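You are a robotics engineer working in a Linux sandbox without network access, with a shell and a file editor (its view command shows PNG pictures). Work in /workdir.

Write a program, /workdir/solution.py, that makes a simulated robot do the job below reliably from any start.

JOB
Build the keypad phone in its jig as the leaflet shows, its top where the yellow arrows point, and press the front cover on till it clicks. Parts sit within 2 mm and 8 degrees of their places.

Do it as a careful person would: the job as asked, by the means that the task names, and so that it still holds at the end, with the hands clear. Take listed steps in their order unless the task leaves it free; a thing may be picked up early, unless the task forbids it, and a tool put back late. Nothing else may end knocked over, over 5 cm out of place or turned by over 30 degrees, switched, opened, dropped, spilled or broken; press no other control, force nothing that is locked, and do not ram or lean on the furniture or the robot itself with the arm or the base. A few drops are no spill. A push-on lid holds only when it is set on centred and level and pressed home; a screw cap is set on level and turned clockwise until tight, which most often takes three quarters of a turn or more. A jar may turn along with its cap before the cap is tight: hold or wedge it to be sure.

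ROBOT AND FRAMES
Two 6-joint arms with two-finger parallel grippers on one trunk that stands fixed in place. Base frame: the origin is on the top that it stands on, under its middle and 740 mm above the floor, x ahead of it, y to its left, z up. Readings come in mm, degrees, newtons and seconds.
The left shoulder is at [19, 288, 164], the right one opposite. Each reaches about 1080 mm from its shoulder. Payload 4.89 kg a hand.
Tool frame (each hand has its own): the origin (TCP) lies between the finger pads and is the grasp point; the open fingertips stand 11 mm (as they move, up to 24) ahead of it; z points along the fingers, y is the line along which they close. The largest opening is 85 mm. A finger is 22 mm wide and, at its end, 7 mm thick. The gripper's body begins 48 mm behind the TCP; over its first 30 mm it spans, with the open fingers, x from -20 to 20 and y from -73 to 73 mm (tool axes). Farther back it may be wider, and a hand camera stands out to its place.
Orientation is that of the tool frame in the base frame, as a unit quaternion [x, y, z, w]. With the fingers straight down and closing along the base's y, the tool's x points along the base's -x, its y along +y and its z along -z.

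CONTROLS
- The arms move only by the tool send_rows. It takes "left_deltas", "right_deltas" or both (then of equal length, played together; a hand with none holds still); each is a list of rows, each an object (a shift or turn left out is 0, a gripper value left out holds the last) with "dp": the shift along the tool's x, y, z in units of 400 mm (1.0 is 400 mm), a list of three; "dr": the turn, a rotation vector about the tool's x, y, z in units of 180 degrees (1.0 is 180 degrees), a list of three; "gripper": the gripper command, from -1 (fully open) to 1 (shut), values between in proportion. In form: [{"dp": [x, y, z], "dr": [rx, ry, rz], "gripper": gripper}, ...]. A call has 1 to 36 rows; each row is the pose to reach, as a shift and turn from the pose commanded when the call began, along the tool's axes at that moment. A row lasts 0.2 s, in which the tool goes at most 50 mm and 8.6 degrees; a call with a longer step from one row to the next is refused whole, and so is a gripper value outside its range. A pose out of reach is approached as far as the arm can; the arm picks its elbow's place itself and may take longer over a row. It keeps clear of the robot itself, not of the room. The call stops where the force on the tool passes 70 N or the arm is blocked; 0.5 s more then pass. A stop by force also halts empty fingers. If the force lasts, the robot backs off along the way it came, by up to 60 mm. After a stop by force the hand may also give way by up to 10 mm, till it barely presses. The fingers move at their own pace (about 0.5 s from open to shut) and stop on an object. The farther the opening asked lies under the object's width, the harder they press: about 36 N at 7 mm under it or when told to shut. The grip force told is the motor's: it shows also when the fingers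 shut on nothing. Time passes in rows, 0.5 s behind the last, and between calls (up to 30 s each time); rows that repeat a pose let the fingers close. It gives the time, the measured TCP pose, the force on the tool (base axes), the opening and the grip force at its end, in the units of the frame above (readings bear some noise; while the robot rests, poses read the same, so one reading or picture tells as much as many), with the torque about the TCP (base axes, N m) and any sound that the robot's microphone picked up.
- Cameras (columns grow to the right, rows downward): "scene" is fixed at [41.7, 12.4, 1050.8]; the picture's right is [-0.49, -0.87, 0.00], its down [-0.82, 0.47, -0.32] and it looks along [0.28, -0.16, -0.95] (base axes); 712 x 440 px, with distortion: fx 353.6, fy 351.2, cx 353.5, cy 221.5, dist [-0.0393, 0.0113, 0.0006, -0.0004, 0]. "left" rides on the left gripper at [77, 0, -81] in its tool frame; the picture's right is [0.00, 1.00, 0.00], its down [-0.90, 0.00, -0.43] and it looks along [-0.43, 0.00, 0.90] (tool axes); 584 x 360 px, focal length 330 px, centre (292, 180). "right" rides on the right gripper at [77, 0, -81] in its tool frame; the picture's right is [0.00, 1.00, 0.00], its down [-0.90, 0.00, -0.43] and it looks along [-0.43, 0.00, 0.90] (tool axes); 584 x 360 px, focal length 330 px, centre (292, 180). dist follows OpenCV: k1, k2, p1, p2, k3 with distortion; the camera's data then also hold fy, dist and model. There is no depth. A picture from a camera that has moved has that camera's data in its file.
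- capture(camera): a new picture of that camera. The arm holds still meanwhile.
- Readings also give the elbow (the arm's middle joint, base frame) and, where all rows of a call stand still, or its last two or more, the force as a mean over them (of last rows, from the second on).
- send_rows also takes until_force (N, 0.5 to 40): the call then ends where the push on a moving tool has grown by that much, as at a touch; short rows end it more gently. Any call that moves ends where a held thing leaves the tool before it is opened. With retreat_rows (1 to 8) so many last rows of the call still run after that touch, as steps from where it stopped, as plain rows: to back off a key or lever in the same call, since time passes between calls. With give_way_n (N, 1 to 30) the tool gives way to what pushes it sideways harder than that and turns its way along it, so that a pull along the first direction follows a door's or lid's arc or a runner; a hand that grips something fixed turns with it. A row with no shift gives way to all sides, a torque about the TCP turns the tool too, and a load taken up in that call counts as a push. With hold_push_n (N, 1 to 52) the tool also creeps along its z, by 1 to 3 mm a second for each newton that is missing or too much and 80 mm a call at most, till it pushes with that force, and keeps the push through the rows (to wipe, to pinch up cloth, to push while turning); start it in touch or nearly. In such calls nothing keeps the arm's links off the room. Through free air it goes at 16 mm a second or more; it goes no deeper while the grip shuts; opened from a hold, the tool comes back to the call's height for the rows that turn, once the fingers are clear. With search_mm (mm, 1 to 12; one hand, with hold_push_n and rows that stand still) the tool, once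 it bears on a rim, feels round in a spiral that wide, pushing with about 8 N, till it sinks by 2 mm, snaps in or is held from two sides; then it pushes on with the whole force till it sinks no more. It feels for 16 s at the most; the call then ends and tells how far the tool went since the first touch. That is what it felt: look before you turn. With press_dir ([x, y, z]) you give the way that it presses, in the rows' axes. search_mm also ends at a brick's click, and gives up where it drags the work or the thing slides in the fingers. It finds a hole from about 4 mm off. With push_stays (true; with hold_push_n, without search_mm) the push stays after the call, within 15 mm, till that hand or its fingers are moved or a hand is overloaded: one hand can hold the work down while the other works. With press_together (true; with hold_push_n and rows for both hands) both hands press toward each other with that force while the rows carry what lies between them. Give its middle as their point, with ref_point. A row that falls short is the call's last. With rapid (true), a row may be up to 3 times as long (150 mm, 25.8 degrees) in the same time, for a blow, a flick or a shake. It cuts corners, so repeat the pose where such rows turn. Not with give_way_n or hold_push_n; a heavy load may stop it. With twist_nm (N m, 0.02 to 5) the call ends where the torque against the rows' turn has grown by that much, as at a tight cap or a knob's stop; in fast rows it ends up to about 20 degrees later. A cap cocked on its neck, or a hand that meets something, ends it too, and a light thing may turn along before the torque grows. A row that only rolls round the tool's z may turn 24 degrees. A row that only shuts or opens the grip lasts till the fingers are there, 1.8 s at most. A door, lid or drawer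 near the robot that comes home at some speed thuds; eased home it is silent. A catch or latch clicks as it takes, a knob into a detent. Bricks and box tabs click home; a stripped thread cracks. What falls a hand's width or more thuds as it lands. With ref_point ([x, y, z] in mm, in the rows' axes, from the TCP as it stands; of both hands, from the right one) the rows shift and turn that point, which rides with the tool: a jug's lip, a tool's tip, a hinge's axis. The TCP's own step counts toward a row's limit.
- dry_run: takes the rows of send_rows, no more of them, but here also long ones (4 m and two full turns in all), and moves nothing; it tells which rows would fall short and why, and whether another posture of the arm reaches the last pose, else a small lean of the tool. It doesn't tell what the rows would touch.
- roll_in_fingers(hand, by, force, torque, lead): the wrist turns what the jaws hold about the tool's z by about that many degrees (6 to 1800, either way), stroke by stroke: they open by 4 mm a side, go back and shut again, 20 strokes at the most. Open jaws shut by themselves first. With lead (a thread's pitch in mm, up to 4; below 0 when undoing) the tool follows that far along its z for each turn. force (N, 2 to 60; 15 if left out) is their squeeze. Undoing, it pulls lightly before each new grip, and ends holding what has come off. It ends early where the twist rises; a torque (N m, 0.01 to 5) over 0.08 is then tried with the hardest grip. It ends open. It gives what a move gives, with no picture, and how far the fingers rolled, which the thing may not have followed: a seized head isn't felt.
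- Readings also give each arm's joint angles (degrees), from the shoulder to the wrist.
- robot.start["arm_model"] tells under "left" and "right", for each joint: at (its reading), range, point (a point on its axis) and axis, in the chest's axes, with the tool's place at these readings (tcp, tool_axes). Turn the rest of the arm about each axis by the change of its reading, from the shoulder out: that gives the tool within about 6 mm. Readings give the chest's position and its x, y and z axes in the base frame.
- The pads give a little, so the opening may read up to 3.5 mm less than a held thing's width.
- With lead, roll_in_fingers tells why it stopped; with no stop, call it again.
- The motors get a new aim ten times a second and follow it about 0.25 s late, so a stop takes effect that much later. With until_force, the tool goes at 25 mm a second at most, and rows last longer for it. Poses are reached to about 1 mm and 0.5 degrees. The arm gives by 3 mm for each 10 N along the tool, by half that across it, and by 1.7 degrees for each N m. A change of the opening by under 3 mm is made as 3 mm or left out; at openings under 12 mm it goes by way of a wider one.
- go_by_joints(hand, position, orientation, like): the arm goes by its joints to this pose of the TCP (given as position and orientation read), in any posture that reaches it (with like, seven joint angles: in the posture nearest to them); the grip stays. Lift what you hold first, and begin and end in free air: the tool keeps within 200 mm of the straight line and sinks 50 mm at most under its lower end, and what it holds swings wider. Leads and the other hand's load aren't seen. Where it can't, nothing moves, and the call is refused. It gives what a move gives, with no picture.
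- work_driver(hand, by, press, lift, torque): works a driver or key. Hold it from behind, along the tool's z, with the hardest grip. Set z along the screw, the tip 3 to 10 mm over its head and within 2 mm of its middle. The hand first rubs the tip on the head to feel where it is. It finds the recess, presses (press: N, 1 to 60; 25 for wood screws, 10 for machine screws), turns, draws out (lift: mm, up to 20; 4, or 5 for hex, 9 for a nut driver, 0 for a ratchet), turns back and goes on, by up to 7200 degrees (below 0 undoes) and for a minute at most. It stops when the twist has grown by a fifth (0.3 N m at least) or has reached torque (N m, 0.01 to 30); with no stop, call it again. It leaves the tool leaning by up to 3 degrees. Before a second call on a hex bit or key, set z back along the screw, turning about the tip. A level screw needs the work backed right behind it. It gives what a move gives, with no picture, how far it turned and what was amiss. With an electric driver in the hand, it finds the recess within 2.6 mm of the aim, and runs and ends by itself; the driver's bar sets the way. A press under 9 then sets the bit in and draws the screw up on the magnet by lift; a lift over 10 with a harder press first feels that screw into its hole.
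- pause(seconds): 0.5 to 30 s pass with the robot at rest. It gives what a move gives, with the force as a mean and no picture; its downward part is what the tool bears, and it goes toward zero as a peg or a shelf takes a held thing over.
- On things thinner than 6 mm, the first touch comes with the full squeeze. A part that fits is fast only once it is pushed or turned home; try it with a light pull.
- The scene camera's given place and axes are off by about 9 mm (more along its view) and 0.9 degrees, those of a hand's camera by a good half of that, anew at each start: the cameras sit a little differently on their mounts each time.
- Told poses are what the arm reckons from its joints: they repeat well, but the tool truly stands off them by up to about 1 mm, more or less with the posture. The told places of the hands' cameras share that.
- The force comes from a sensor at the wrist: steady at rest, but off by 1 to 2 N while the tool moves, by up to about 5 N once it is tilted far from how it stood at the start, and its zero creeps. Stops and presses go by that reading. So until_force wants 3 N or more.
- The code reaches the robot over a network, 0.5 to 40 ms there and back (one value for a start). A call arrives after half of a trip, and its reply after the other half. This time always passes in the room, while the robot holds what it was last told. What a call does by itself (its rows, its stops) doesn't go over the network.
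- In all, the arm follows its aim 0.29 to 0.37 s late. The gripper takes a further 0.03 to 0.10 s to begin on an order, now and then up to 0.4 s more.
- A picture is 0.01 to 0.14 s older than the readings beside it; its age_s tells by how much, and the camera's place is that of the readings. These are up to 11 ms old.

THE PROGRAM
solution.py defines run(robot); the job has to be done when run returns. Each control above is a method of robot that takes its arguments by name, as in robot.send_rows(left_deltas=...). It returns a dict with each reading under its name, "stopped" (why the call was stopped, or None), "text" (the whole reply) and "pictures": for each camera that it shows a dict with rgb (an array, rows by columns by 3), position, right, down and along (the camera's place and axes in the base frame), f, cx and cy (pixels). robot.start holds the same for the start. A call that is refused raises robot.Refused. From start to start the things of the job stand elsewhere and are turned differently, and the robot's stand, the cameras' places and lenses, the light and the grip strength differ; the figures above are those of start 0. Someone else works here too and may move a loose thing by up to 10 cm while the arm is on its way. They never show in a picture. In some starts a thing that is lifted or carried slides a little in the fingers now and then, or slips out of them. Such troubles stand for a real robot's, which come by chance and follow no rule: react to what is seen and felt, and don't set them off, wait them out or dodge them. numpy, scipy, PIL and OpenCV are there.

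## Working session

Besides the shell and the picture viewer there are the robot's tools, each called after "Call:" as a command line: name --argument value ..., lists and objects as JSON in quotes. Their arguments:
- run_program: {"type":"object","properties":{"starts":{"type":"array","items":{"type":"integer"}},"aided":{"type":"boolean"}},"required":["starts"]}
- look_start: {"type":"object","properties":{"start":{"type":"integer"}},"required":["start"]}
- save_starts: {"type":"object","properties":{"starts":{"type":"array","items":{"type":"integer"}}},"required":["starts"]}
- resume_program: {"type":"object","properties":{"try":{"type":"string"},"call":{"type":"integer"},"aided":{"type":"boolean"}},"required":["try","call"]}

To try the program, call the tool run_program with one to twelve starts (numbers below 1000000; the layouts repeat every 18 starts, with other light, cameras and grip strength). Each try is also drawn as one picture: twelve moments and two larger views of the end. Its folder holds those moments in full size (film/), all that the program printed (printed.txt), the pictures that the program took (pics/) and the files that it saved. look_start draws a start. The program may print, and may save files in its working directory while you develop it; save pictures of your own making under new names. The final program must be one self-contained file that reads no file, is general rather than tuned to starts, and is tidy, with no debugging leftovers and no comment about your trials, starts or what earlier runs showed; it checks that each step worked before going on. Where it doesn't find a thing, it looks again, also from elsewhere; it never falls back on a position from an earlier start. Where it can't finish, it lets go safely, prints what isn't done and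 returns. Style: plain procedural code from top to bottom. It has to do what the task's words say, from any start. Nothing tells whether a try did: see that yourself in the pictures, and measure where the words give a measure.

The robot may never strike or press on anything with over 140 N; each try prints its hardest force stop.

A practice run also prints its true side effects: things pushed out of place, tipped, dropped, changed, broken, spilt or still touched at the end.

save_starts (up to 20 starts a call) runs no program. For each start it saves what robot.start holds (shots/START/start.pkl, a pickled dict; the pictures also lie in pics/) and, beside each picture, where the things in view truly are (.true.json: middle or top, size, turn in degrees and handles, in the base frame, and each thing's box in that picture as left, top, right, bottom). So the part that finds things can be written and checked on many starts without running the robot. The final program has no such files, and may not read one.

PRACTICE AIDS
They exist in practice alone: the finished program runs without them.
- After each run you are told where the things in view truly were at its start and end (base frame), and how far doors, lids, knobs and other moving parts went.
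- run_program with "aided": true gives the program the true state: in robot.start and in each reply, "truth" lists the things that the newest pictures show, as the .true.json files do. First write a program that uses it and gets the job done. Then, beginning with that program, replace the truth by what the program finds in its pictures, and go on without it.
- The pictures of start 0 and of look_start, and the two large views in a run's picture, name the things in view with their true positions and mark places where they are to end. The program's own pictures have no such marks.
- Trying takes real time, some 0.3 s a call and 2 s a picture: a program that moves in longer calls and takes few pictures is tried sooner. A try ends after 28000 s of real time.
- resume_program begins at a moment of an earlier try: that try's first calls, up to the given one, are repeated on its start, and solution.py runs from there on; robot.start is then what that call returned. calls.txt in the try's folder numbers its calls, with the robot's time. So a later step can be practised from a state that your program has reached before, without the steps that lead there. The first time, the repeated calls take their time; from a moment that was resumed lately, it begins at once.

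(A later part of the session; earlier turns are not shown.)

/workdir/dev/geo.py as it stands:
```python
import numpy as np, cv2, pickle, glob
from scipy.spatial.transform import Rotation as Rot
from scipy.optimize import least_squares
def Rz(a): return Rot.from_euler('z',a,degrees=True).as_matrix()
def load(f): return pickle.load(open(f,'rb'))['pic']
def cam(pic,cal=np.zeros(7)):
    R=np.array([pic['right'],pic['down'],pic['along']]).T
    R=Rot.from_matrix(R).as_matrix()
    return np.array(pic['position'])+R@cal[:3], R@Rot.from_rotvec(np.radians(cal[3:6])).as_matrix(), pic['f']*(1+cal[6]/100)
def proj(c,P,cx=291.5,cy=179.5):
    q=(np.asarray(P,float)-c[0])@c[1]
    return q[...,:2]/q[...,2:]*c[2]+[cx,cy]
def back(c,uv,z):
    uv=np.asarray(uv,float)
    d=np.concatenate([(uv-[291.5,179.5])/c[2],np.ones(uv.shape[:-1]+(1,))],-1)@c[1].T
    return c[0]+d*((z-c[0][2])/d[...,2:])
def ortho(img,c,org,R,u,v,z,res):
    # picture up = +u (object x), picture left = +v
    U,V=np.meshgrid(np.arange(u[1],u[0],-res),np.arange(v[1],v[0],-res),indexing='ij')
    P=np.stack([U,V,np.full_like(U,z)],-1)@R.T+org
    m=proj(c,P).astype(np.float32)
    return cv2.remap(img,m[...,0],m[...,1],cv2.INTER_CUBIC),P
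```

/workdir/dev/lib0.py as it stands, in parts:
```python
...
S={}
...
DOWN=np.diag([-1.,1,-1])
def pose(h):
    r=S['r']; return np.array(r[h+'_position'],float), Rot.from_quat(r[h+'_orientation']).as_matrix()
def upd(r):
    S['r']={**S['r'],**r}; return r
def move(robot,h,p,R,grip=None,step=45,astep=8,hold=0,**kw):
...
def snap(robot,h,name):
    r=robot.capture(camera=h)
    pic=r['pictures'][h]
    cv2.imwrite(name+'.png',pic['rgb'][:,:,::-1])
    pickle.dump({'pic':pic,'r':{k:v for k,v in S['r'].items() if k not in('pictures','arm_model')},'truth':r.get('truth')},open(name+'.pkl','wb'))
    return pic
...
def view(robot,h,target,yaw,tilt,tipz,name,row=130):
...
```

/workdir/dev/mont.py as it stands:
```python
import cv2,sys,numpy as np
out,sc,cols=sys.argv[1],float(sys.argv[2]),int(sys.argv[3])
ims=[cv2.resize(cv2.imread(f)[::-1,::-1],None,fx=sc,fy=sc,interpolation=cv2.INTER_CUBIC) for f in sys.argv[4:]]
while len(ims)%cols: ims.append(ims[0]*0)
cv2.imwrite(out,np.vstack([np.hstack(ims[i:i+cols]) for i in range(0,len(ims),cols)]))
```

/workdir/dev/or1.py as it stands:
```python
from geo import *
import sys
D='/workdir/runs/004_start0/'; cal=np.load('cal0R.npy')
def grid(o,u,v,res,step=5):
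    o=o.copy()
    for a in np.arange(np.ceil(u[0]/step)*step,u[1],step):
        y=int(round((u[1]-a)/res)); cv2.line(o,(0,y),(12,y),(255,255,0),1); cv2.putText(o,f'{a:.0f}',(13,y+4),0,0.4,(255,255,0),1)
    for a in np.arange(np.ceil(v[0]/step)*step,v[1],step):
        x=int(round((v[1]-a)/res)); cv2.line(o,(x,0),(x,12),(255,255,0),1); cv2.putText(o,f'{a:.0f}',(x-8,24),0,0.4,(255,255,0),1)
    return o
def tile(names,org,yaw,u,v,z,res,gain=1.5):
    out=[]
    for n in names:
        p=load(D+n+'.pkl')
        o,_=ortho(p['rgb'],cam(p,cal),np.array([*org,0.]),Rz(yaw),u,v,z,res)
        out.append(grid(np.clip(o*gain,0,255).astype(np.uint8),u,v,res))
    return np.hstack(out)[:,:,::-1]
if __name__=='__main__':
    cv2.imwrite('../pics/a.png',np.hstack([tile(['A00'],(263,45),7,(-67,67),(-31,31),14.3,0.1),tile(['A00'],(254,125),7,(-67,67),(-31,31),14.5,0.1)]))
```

View /workdir/pics/a.png

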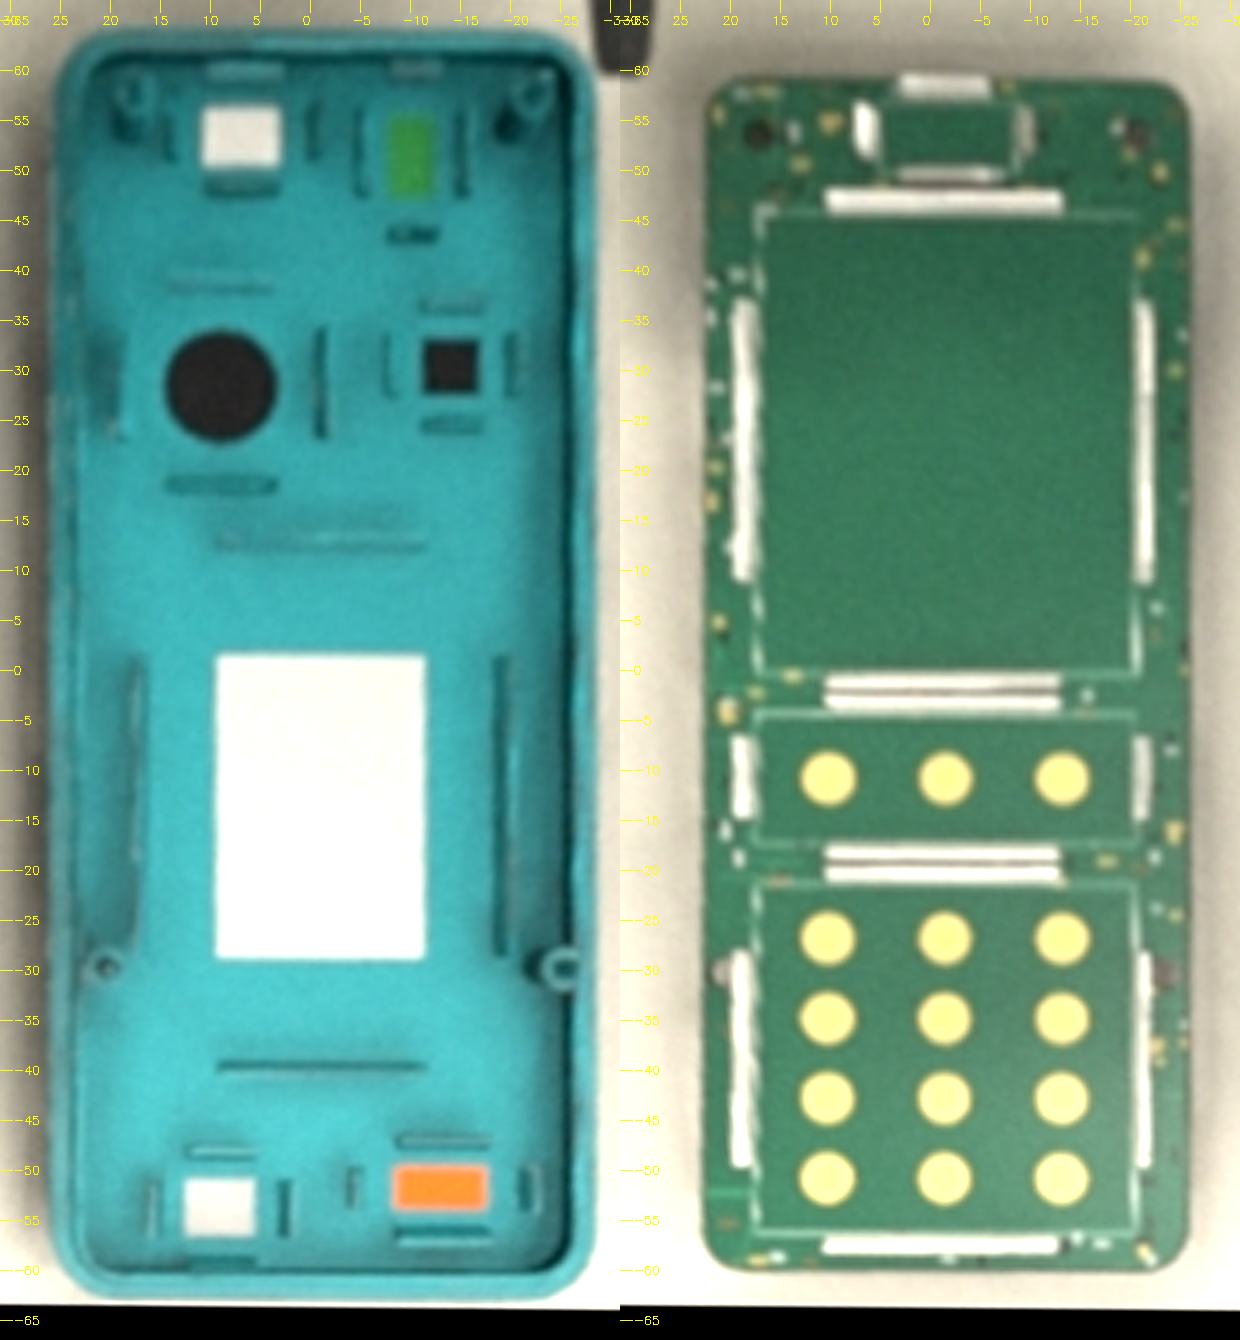

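```bash
cd /workdir/dev; cat > meas.py <<'EOF'
# offline: fit rectangles / discs (with height) to many views
from geo import *
from scipy.ndimage import map_coordinates, gaussian_filter1d
def outline(kind,q,n=8):
    x,y,a,b,z=q
    if kind=='disc':
        t=np.arange(4*n)*2*np.pi/(4*n); N=np.c_[np.cos(t),np.sin(t),0*t]
        return np.array([x,y,z])+N*a/2,N
    t=np.linspace(-1,1,n); P=[];N=[]
    ta=t*max(a/2-1.0 if kind=='rect' else a/2-9,.1); tb=t*max(b/2-1.0 if kind=='rect' else b/2-9,.1)
    for s in(1,-1):
        P+=[np.c_[x+s*a/2+0*t,y+tb,z+0*t],np.c_[x+ta,y+s*b/2+0*t,z+0*t]]
        N+=[np.tile([s,0,0.],(n,1)),np.tile([0,s,0.],(n,1))]
    return np.vstack(P),np.vstack(N)
def edges(img,c,P,N,rng,minc=6):
    uv=proj(c,P); T=np.cross([0,0,1.],N); t=proj(c,P+T*.1)-uv; t/=np.linalg.norm(t,axis=1)[:,None]
    n=np.c_[t[:,1],-t[:,0]]
    s=np.arange(-rng-2,rng+2.01,.25)
    pr=0
    for k in(-1,0,1):
        G=uv[:,None]+n[:,None]*s[None,:,None]+k*t[:,None]
        pr=pr+cv2.remap(img,G[...,0].astype(np.float32),G[...,1].astype(np.float32),cv2.INTER_CUBIC)/3
    g=np.linalg.norm(gaussian_filter1d(pr,2,axis=1,order=1)*4,axis=2)
    i=g[:,8:-8].argmax(1)+8; k=np.arange(len(i))
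    a,b,cc=g[k,i-1],g[k,i],g[k,i+1]
    d=s[i]+.25*(a-cc)/(2*(a-2*b+cc)-1e-9)
    ok=(b>minc)&(b>=a)&(b>=cc)&(uv[:,0]>6)&(uv[:,0]<578)&(uv[:,1]>6)&(uv[:,1]<354)&~((uv[:,1]>250)&(abs(uv[:,0]-300)>115))
    return uv+n*d[:,None],n,ok
def fit(pics,cal,org,yaw,shapes,rngs=(3,2,1.5,1.5),freepose=True,verbose=True,minc=6):
    R=Rz(yaw); org=np.array(org,float)
    cams=[cam(p,cal) for p in pics]; imgs=[p['rgb'].astype(np.float32) for p in pics]
    Q=np.array([s[2] for s in shapes],float); sh=np.zeros((len(pics),2))
    for rng in rngs:
        obs=[]
        for j,(c,im) in enumerate(zip(cams,imgs)):
            P,N=map(np.vstack,zip(*[outline(s[1],q) for s,q in zip(shapes,Q)]))
            c2=c
            E,n,ok=edges(im,c,P@R.T+org+np.r_[sh[j],0],N@R.T,rng,minc); obs.append((E,n,ok))
        def res(x):
            Q=x[:len(shapes)*5].reshape(-1,5); sh=x[len(shapes)*5:].reshape(-1,2)
            P=np.vstack([outline(s[1],q)[0] for s,q in zip(shapes,Q)])@R.T+org
            return np.concatenate([(((proj(c,P+np.r_[d,0])-E)*n).sum(1))[ok] for c,d,(E,n,ok) in zip(cams,sh,obs)]+[sh.ravel()*(6 if freepose else 100),(x[:Q.size]-Q0.ravel())*.05])
        Q0=Q.copy()
        s=least_squares(res,np.r_[Q.ravel(),sh.ravel()],loss='cauchy',f_scale=.3)
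        Q=s.x[:Q.size].reshape(-1,5); sh=s.x[Q.size:].reshape(-1,2)
    if verbose:
        for s_,q in zip(shapes,Q): print(s_[0],q.round(2))
        print('med res',np.median(abs(s.fun)).round(3),'shift sd',sh.std(0).round(2))
    return Q,sh
if __name__=='__main__':
    D='/workdir/runs/004_start0/'; cal=np.load('cal0R.npy')
    pics=[load(f) for f in sorted(glob.glob(D+'[AS]*.pkl'))]
    fit(pics,cal,(263,45,13),7,[('bat','rect',(-13.7,-1,30.3,21,1.3)),('spk','disc',(28.4,9,11.2,11.2,1.3)),('cam','rect',(30.3,-14,5.5,5.5,1.3)),('torch','rect',(53.3,7,6,7.8,1.3)),('jack','rect',(51.5,-10,8.4,4.8,1.3)),('usb','rect',(-53.7,9,5.6,7,1.3)),('mot','rect',(-51.8,-13,4.5,9.2,1.3))])
EOF
time python3 meas.py
```

```text
bat [-13.56  -0.84  30.24  20.68   2.21]
spk [28.32  9.05 11.43 11.2   2.02]
cam [ 30.28 -13.88   5.67   5.66   2.06]
torch [53.23  7.    5.78  7.62  2.06]
jack [51.24 -9.94  8.26  4.67  1.94]
usb [-53.35   9.2    5.73   6.93   2.3 ]
mot [-51.41 -12.71   4.6    9.44   2.31]
med res 0.119 shift sd [0.2  0.14]
real	0m12.655s
user	0m21.300s
sys	0m0.255s
```

```bash
cd /workdir/dev; cat > or2.py <<'EOF'
from geo import *
D='/workdir/runs/004_start0/'; cal=np.load('cal0R.npy')
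def elev(name,org,yaw,axis,const,a,z,res=0.04,gain=1.8,D=D,cal=cal):
    p=load(D+name+'.pkl'); c=cam(p,cal)
    Z,A=np.meshgrid(np.arange(z[1],z[0],-res),np.arange(a[1],a[0],-res),indexing='ij')
    L=np.stack([A,A*0+const,Z] if axis=='u' else [A*0+const,A,Z],-1)
    m=proj(c,L@Rz(yaw).T+org).astype(np.float32)
    o=np.clip(cv2.remap(p['rgb'],m[...,0],m[...,1],cv2.INTER_CUBIC)*gain,0,255).astype(np.uint8)
    for k in np.arange(np.ceil(z[0]),z[1]):
        y=int(round((z[1]-k)/res)); cv2.line(o,(0,y),(14,y),(255,255,0),1); cv2.putText(o,f'{k:.0f}',(15,y+4),0,0.4,(255,255,0),1)
        for x in range(0,o.shape[1],50): cv2.line(o,(x,y),(x+2,y),(255,255,0),1)
    for k in np.arange(np.ceil(a[0]/2)*2,a[1],2):
        x=int(round((a[1]-k)/res)); cv2.line(o,(x,0),(x,10),(255,255,0),1); cv2.putText(o,f'{k:.0f}',(x-8,22),0,0.4,(255,255,0),1)
    return o[:,:,::-1]
if __name__=='__main__':
    org=np.array([263,45,13.])+Rz(7)@[0.1,-0.9,0]
    cv2.imwrite('../pics/a.png',np.vstack([elev('S03',org,7,'v',54,(-30,30),(-3,14)),elev('S05',org,7,'v',-63,(-30,30),(-3,9)),elev('S09',org,7,'u',-27,(6,66),(-3,12)),elev('S20',org,7,'u',-22,(-66,-6),(-3,14))]))
EOF
python3 or2.py
```

```text
(no output)
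```

View /workdir/pics/a.png

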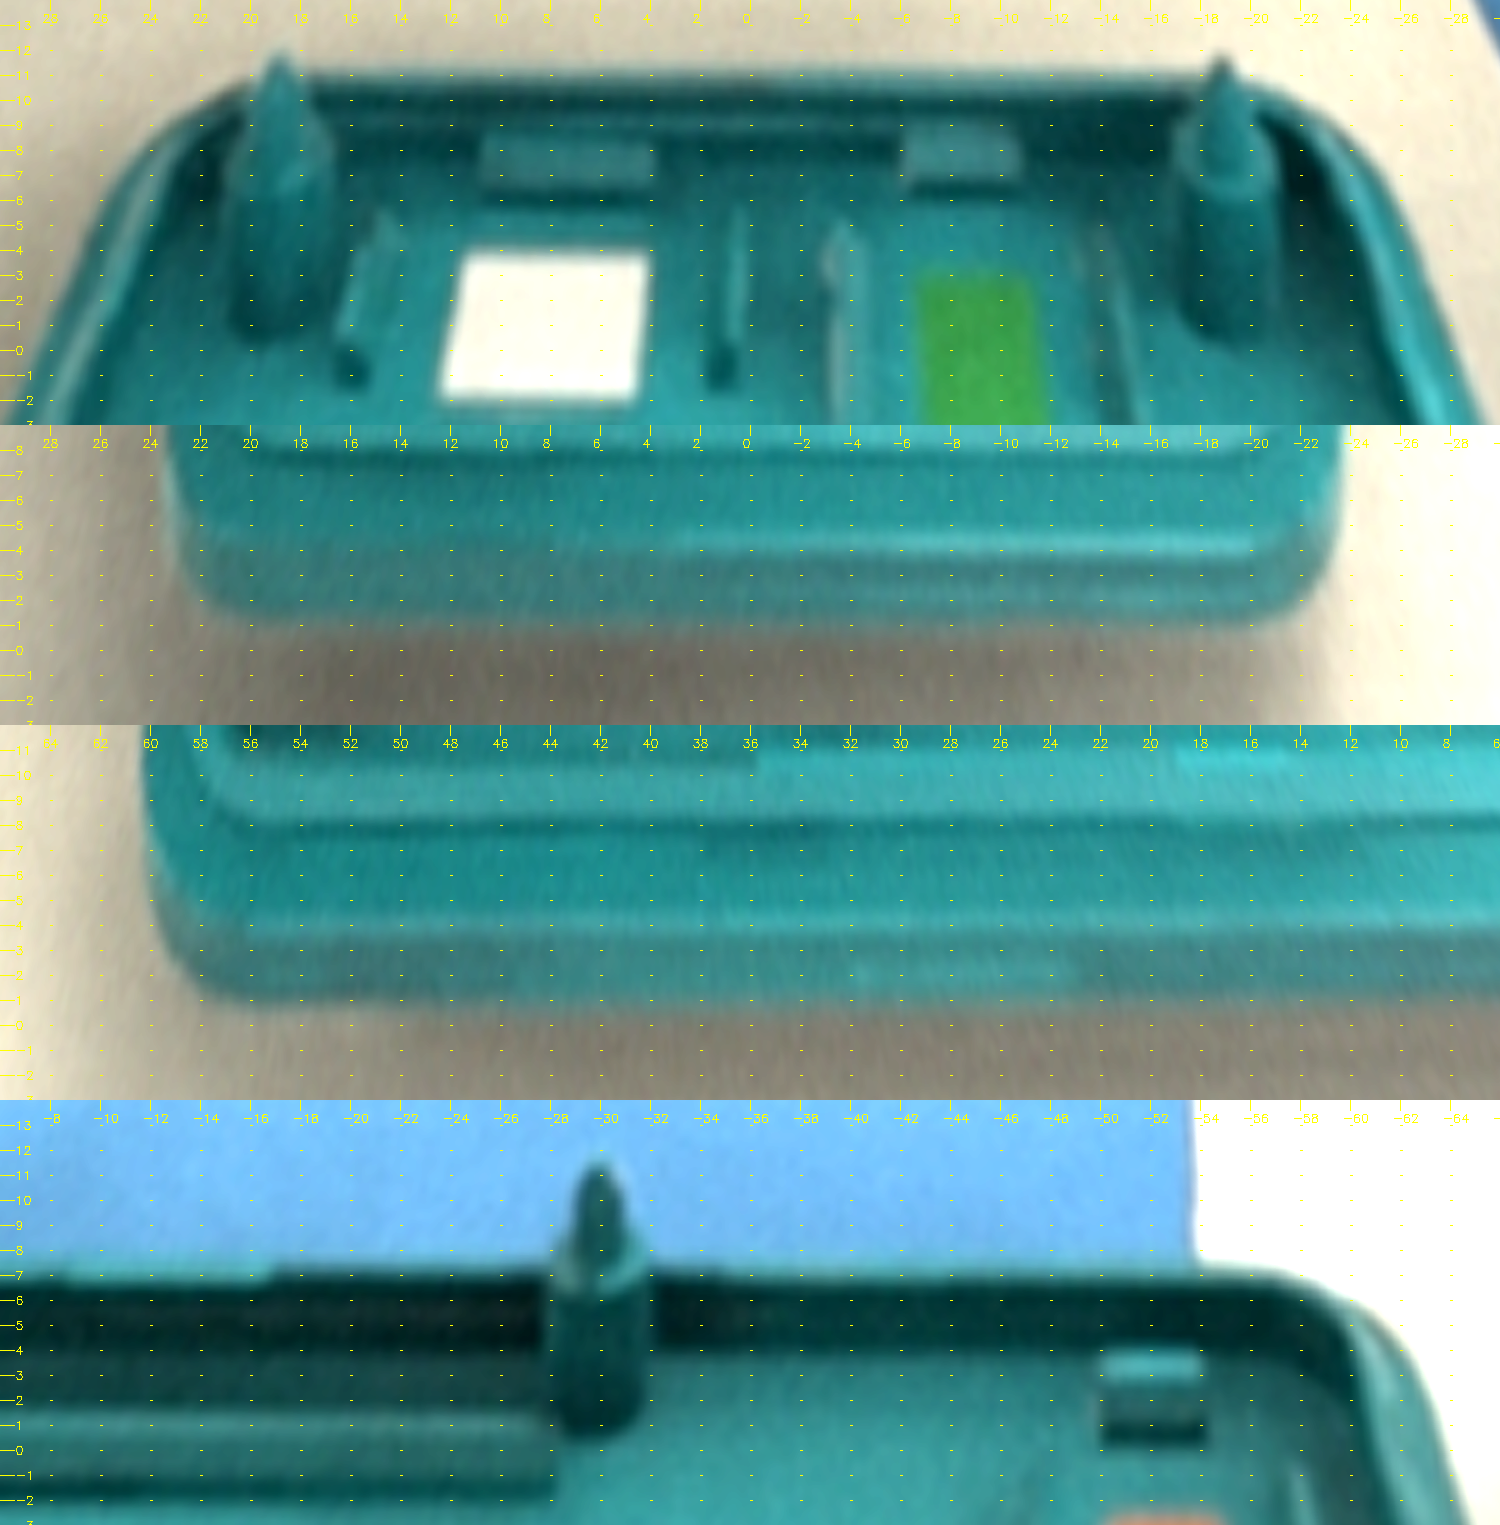

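```bash
cd /workdir/dev; R=../runs/004_start0; python3 mont.py ../pics/b.png 1.3 2 $R/{J03,J09,M01,M05}.png; cat > t.py <<'EOF'
from or1 import *
ims=[]
for c,ns in [((275,242),['P03','P04','P05']),((280,198),['P03','P04','P05']),((334,249),['P06','P07','P08']),((340,200),['P06','P07','P08']),((346,150),['P09','P10','P11']),((352,101),['P09','P10','P11'])]:
    ims.append(np.vstack([tile([n],c,7,(-13,11),(-12,12),18.4,0.09,1.3) for n in ns]))
cv2.imwrite('../pics/a.png',np.hstack(ims))
EOF
python3 t.py
```

```text
(no output)
```

View /workdir/pics/a.png

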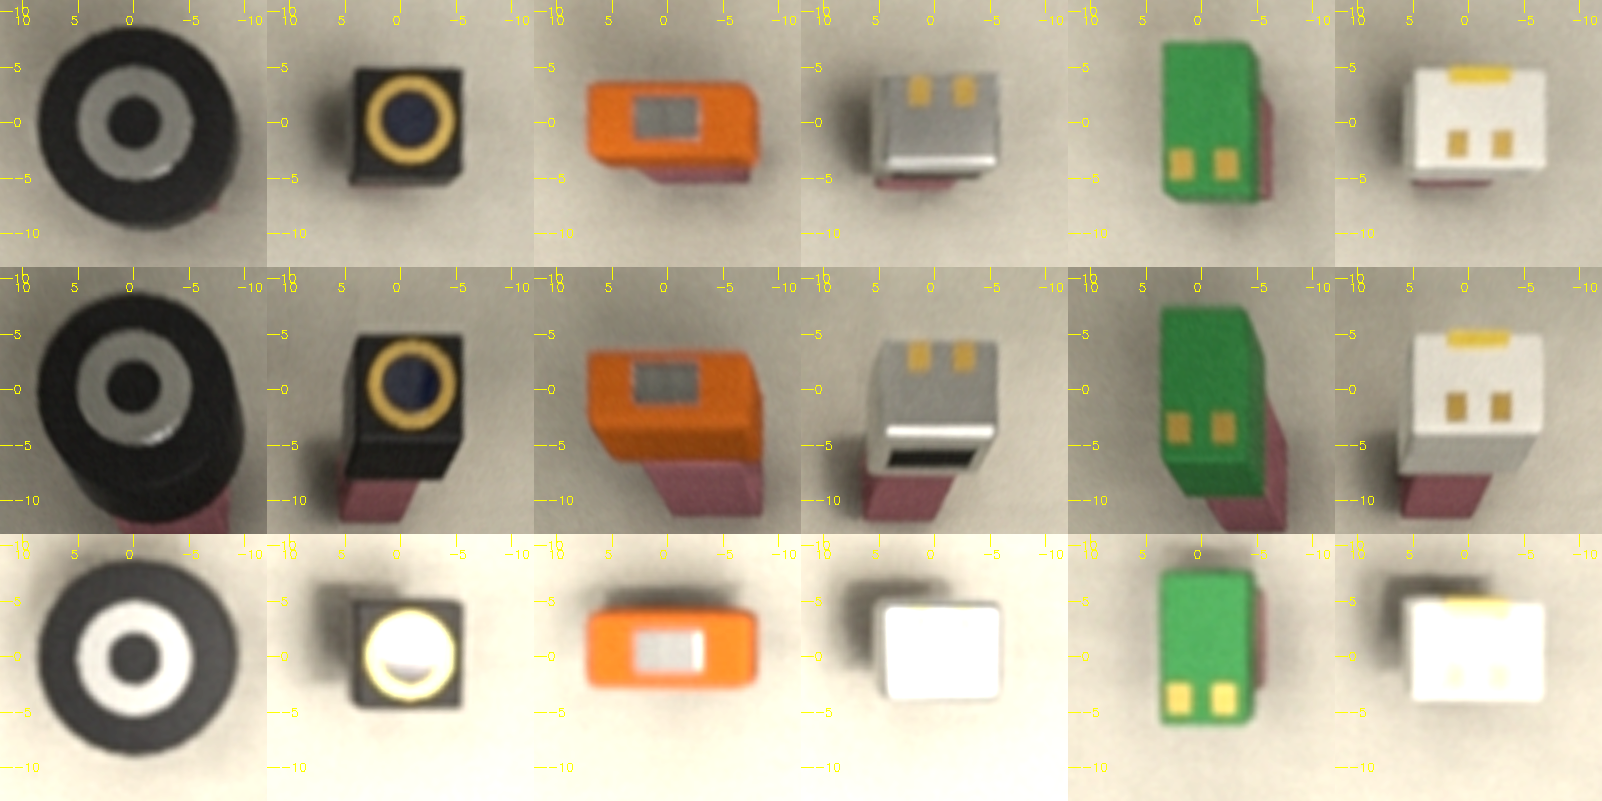

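View /workdir/pics/b.png

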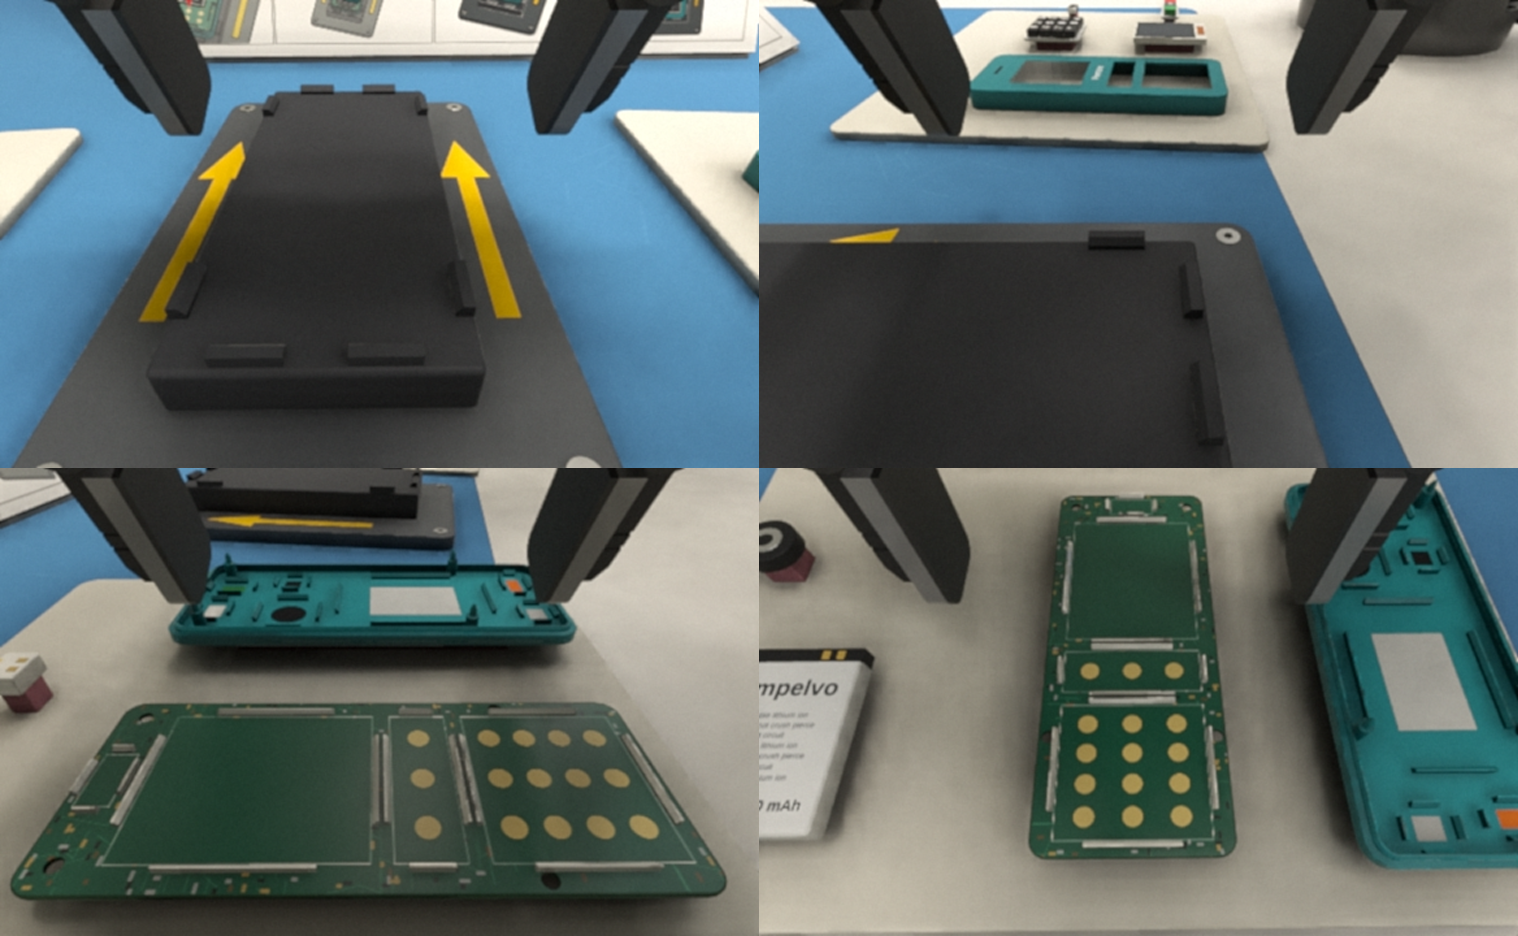

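```bash
cd /workdir; cat > dev/e3.py <<'EOF'
def run(robot):
    S['r']=robot.start
    move(robot,'left',[380,380,300],DOWN)
    move(robot,'right',[450,-620,300],DOWN)
    move(robot,'left',[330,80,150],DOWN)
    h='left'
    def pt(c,a,u,v,z): return np.r_[np.array(c)+Rz(a)[:2,:2]@[u,v],z]
    n=0
    for yaw,tilt,z in [(7,10,70),(52,0,60),(97,10,70),(97,-20,50),(7,-20,50),(-38,10,100),(-83,0,60),(-83,20,60),(7,25,60)]:
        view(robot,h,[235,125,15],yaw,tilt,z,f'A{n:02d}',row=140); n+=1
    move(robot,'left',[330,-200,150],DOWN)
    n=0
    for c in [(320,-272),(250,-272),(245,-350),(241,-411),(316,-416),(320,-355)]:
        for yaw,tilt in [(-4,0),(-4,-25),(-4,15),(-94,0),(-94,-25)]:
            view(robot,h,[*c,17],yaw,tilt,30,f'P{n:02d}',row=115); n+=1
    move(robot,h,[320,-110,100],DOWN)
    for g in [-1,-0.6,-0.4,-0.2,0,0.2,0.4,0.6,0.8,1]:
        move(robot,h,[320,-110,55],Rz(-90)@DOWN,grip=g,hold=4)
        snap(robot,h,f'G{g}')
        o=S['r'][h+'_opening']; f0=S['r'][h+'_force']
        r=move(robot,h,[320,-110,20],Rz(-90)@DOWN,step=1.5,until_force=4)
        a=(r[h+'_position'],r[h+'_force'])
        r=upd(robot.pause(seconds=0.5))
        print(g,o,f0,a,r[h+'_position'],r[h+'_force'],r[h+'_torque'],r[h+'_opening'])
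        if g==0: print(r['text'])
    move(robot,h,[320,-110,100],DOWN,grip=-1)
    for k in range(8):
        p=np.array([300+5*k,-110+7*(k%3),100-4*k]); R=Rz(10*k)@DOWN
        r=move(robot,h,p,R); e=[(pose(h)[0]-p).round(1),Rot.from_matrix(pose(h)[1]@R.T).as_rotvec(degrees=True).round(2)]
        r=upd(robot.pause(seconds=0.5)); e+=[(pose(h)[0]-p).round(1),Rot.from_matrix(pose(h)[1]@R.T).as_rotvec(degrees=True).round(2)]
        r=upd(robot.send_rows(left_deltas=[{}])); e+=[(pose(h)[0]-p).round(1)]
        r=move(robot,h,p,R); e+=[(pose(h)[0]-p).round(1),Rot.from_matrix(pose(h)[1]@R.T).as_rotvec(degrees=True).round(2)]
        print(*e)
EOF
cat dev/lib0.py dev/e3.py > solution.py
```

```text
(no output)
```

Call:
run_program --starts '[0]'

```text
start 0: the program ran to its end; ended at 215 s after 230 calls; force stops 0; side effects: none; picture: runs/005_start0/film.png
truly, at the start (base frame, mm): rear shell middle [263.0, 45.0, 19.0], turned -83.0 degrees; flat battery middle [213.0, 211.0, 16.0], turned -83.0 degrees; round loudspeaker middle [275.0, 243.0, 16.0], turned -83.0 degrees; main board middle [254.0, 125.0, 14.0], turned -83.0 degrees; display middle [245.0, -350.0, 15.0], turned -94.0 degrees; call key strip middle [241.0, -411.0, 16.0], turned -94.0 degrees; number keypad middle [320.0, -355.0, 16.0], turned -94.0 degrees; front cover middle [285.0, -272.0, 10.0], turned -94.0 degrees; leaflet middle [590.0, -148.0, 133.0], turned -89.0 degrees; parts board middle [277.0, 138.0, 7.0], turned -83.0 degrees
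truly, at the end (base frame, mm): rear shell middle [263.0, 45.0, 19.0], turned -83.0 degrees; flat battery middle [213.0, 211.0, 16.0], turned -83.0 degrees; round loudspeaker middle [275.0, 243.0, 16.0], turned -83.0 degrees; main board middle [254.0, 125.0, 14.0], turned -83.0 degrees; display middle [245.0, -350.0, 15.0], turned -94.0 degrees; number keypad middle [320.0, -355.0, 16.0], turned -94.0 degrees; front cover middle [285.0, -272.0, 10.0], turned -94.0 degrees; parts board middle [301.0, -335.0, 7.0], turned -94.0 degrees; leaflet middle [590.0, -148.0, 133.0], turned -89.0 degrees; parts board middle [277.0, 138.0, 7.0], turned -83.0 degrees; red sleeve middle [402.0, -790.0, 42.0], turned -90.0 degrees; green cell middle [300.0, -825.0, 37.0], turned 98.0 degrees; parts board middle [402.0, -852.0, 3.0], turned -90.0 degrees; green cell middle [258.0, -825.0, 37.0], turned -90.0 degrees; green cell middle [300.0, -865.0, 37.0], turned 145.0 degrees; green cell middle [258.0, -865.0, 37.0], turned -43.0 degrees
0], [0.0, 0.0, 1.0]]
STOPPED stopped in row 9 (left hand): the force on the tool changed by as much as was asked; the commanded pose now lies on the row's line, as far along as the tool got
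0.2 34.3 [0.3, 1.0, -0.7] ([319.7, -109.8, 44.6], [-0.7, 0.3, 0.6]) [319.7, -109.8, 44.6] [-0.8, 0.2, 0.5] [-0.04, -0.12, 0.01] 34.3
STOPPED stopped in row 9 (left hand): the force on the tool changed by as much as was asked; the commanded pose now lies on the row's line, as far along as the tool got
0.4 25.5 [0.2, 0.6, -0.1] ([320.4, -110.2, 45.3], [0.0, 0.3, 0.8]) [320.4, -110.2, 45.3] [-0.1, 0.6, 0.6] [-0.09, -0.01, 0.0] 25.5
STOPPED stopped in row 9 (left hand): the force on the tool changed by as much as was asked; the commanded pose now lies on the row's line, as far along as the tool got
0.6 17.5 [-0.2, 0.5, -0.5] ([319.9, -110.1, 45.6], [0.3, 0.2, 1.4]) [319.8, -110.1, 45.6] [0.5, 0.3, 1.0] [-0.04, 0.07, 0.01] 17.5
STOPPED stopped in row 9 (left hand): the force on the tool changed by as much as was asked; the commanded pose now lies on the row's line, as far along as the tool got
0.8 8.8 [0.4, 0.3, -0.3] ([319.8, -110.2, 45.9], [0.0, 0.7, 1.2]) [319.8, -110.2, 45.9] [0.0, 0.8, 0.8] [-0.1, 0.01, 0.01] 8.8
STOPPED stopped in row 9 (left hand): the force on the tool changed by as much as was asked; the commanded pose now lies on the row's line, as far along as the tool got
1 0.0 [-0.2, 0.2, -0.1] ([320.3, -110.3, 45.3], [0.3, 0.7, 1.0]) [320.3, -110.3, 45.3] [0.0, 0.7, 0.5] [-0.09, 0.01, 0.01] 0.0
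[ 0.8  0.2 -0.3] [-0.23  0.11  0.23] [ 0.9  0.3 -0.4] [-0.23  0.23  0.23] [ 0.9  0.3 -0.4] [-0.9 -0.1  0.8] [ 0.34 -0.11 -0.34]
[ 0.4 -0.5 -0.8] [-0.13  0.22  0.1 ] [ 0.3 -0.6 -0.7] [-0.13  0.22 -0.02] [ 0.3 -0.6 -0.8] [-0.2  0.1  0.1] [-0.13  0.22 -0.02]
[ 0.1  0.6 -0.3] [ 0.17 -0.32  0.15] [ 0.   0.5 -0.2] [ 0.17 -0.32  0.15] [ 0.   0.5 -0.2] [-0.4 -0.1  1. ] [-0.32 -0.17  0.15]
[ 0.8  0.3 -1.4] [ 0.44  0.12 -0.2 ] [ 0.8  0.3 -1.1] [ 0.44  0.12 -0.34] [ 0.8  0.3 -1.1] [ 0.4 -0.4  0.2] [-0.33 -0.09  0.27]
[-0.4  0.1  0.1] [-0.15  0.07 -0.23] [-0.6  0.   0.1] [-0.15  0.07 -0.38] [-0.6  0.   0.1] [0.2 0.6 0.3] [0.54 0.2  0.24]
[-0.1 -0.7 -0.5] [-0.15  0.06 -0.1 ] [-0.2 -0.7 -0.4] [-0.1  -0.05 -0.2 ] [-0.2 -0.7 -0.4] [0.4 0.4 0.7] [-0.1  -0.05  0.31]
[-0.6  0.1 -1.2] [0. 0. 0.] [-0.6  0.1 -0.9] [0. 0. 0.] [-0.6  0.1 -0.9] [ 0.5 -0.3  0.1] [0. 0. 0.]
[-0.6 -0.1  1. ] [-0.07  0.09 -0.2 ] [-0.5 -0.1  0.9] [ 0.    0.   -0.36] [-0.5 -0.1  0.9] [ 0.7 -0.1  0. ] [0.   0.   0.21]
```

```bash
cd /workdir; grep -v STOPPED runs/005_start0/printed.txt | head -50; R=runs/005_start0; python3 dev/mont.py pics/b.png 1.3 2 $R/{P03,P09,P14,P19,P26,P29,G0,G0.8}.png
```

```text
short P05 [ 3.39951163 -9.40362525 38.        ]
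short P06 [ 6.15048081 -9.59599176 34.47550568]
short P07 [-1.17005489 -8.25611931 35.66188059]
short P08 [45.59637475 31.00048837 37.7       ]
short P09 [45.40400824 28.24951919 34.27550568]
short P10 [-1.90048837 56.49637475 38.        ]
short P11 [ 0.85048081 56.30400824 34.47550568]
short P12 [-6.87005489 56.84388069 35.56188059]
short P13 [49.39637475 99.10048837 38.2       ]
short P14 [48.80400824 95.24951919 34.77550568]
short P15 [ -0.50048837 112.49637475  38.3       ]
short P16 [  2.25048081 112.30400824  34.77550568]
short P17 [ -5.47005489 112.84388069  35.86188059]
short P18 [ 52.99637475 159.00048837  38.3       ]
short P19 [ 52.80400824 156.24951919  34.77550568]
short P20 [-75.50048837 117.49637475  38.3       ]
short P21 [-72.74951919 117.30400824  34.77550568]
short P22 [-80.47005489 117.84388069  35.86188059]
short P23 [-21.60362525 162.80048837  37.2       ]
short P24 [-21.39599176 155.44951919  33.87550568]
short P25 [-78.70048837  50.59637475  38.2       ]
short P26 [-75.94951919  50.40400824  34.67550568]
short P27 [-83.67005489  50.94388069  35.76188059]
-1 85.0 [0.0, 0.7, 0.9] ([320.2, -109.7, 32.4], [-0.7, 0.6, 1.1]) [320.2, -109.7, 32.4] [-0.5, 0.8, 0.9] [-0.1, -0.08, 0.01] 85.0
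-0.6 68.2 [-0.3, 1.4, 0.0] ([319.8, -110.1, 38.2], [0.4, 0.9, 1.5]) [319.8, -110.1, 38.2] [0.6, 1.0, 1.1] [-0.12, 0.07, -0.01] 68.2
-0.4 59.1 [0.4, 1.0, -0.3] ([319.9, -110.3, 40.5], [-0.1, 0.1, 1.0]) [319.9, -110.3, 40.5] [-0.5, 0.1, 0.7] [-0.03, -0.08, 0.02] 59.1
-0.2 51.1 [-0.1, 0.2, 0.0] ([320.4, -110.0, 42.1], [0.0, 0.3, 0.2]) [320.4, -110.0, 42.1] [0.3, 0.3, 0.0] [-0.06, 0.03, 0.01] 51.4
0 42.3 [0.3, 0.3, 0.4] ([320.2, -110.1, 43.7], [-0.1, 0.6, 1.3]) [320.2, -110.1, 43.7] [0.0, 0.6, 0.9] [-0.09, 0.02, 0.01] 42.3
time: 159.0
left_position: [320.2, -110.1, 43.7]
left_orientation: [0.708, 0.707, 0.0, 0.002]
left_force: [0.0, 0.6, 0.9]
left_mean force: [-0.06, 0.64, 0.9]
left_torque: [-0.09, 0.02, 0.01]
left_opening: 42.3
left_grasp_force: 0.0
left_joint angles: [50.8, 25.5, 0.0, 106.6, 132.3, 90.0, -39.4]
left_elbow: [170.1, 274.1, 548.0]
right_position: [450.0, -619.9, 300.2]
right_orientation: [0.0, 1.0, 0.0, 0.0]
right_force: [0.5, 0.0, 0.0]
right_mean force: [0.51, -0.1, 0.1]
right_torque: [-0.02, 0.09, 0.0]
right_opening: 85.0
right_grasp_force: 0.1
right_joint angles: [-44.9, -9.8, 0.0, 105.8, 95.9, 90.0, -44.9]
right_elbow: [14.0, -364.0, 583.0]
chest position: [-0.1, 0.1, 163.8]
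chest axes: [[1.0, 0.0, 0.0], [0.0, 1.0, 0.0], [0.0, 0.0, 1.0]]
0.2 34.3 [0.3, 1.0, -0.7] ([319.7, -109.8, 44.6], [-0.7, 0.3, 0.6]) [319.7, -109.8, 44.6] [-0.8, 0.2, 0.5] [-0.04, -0.12, 0.01] 34.3
```

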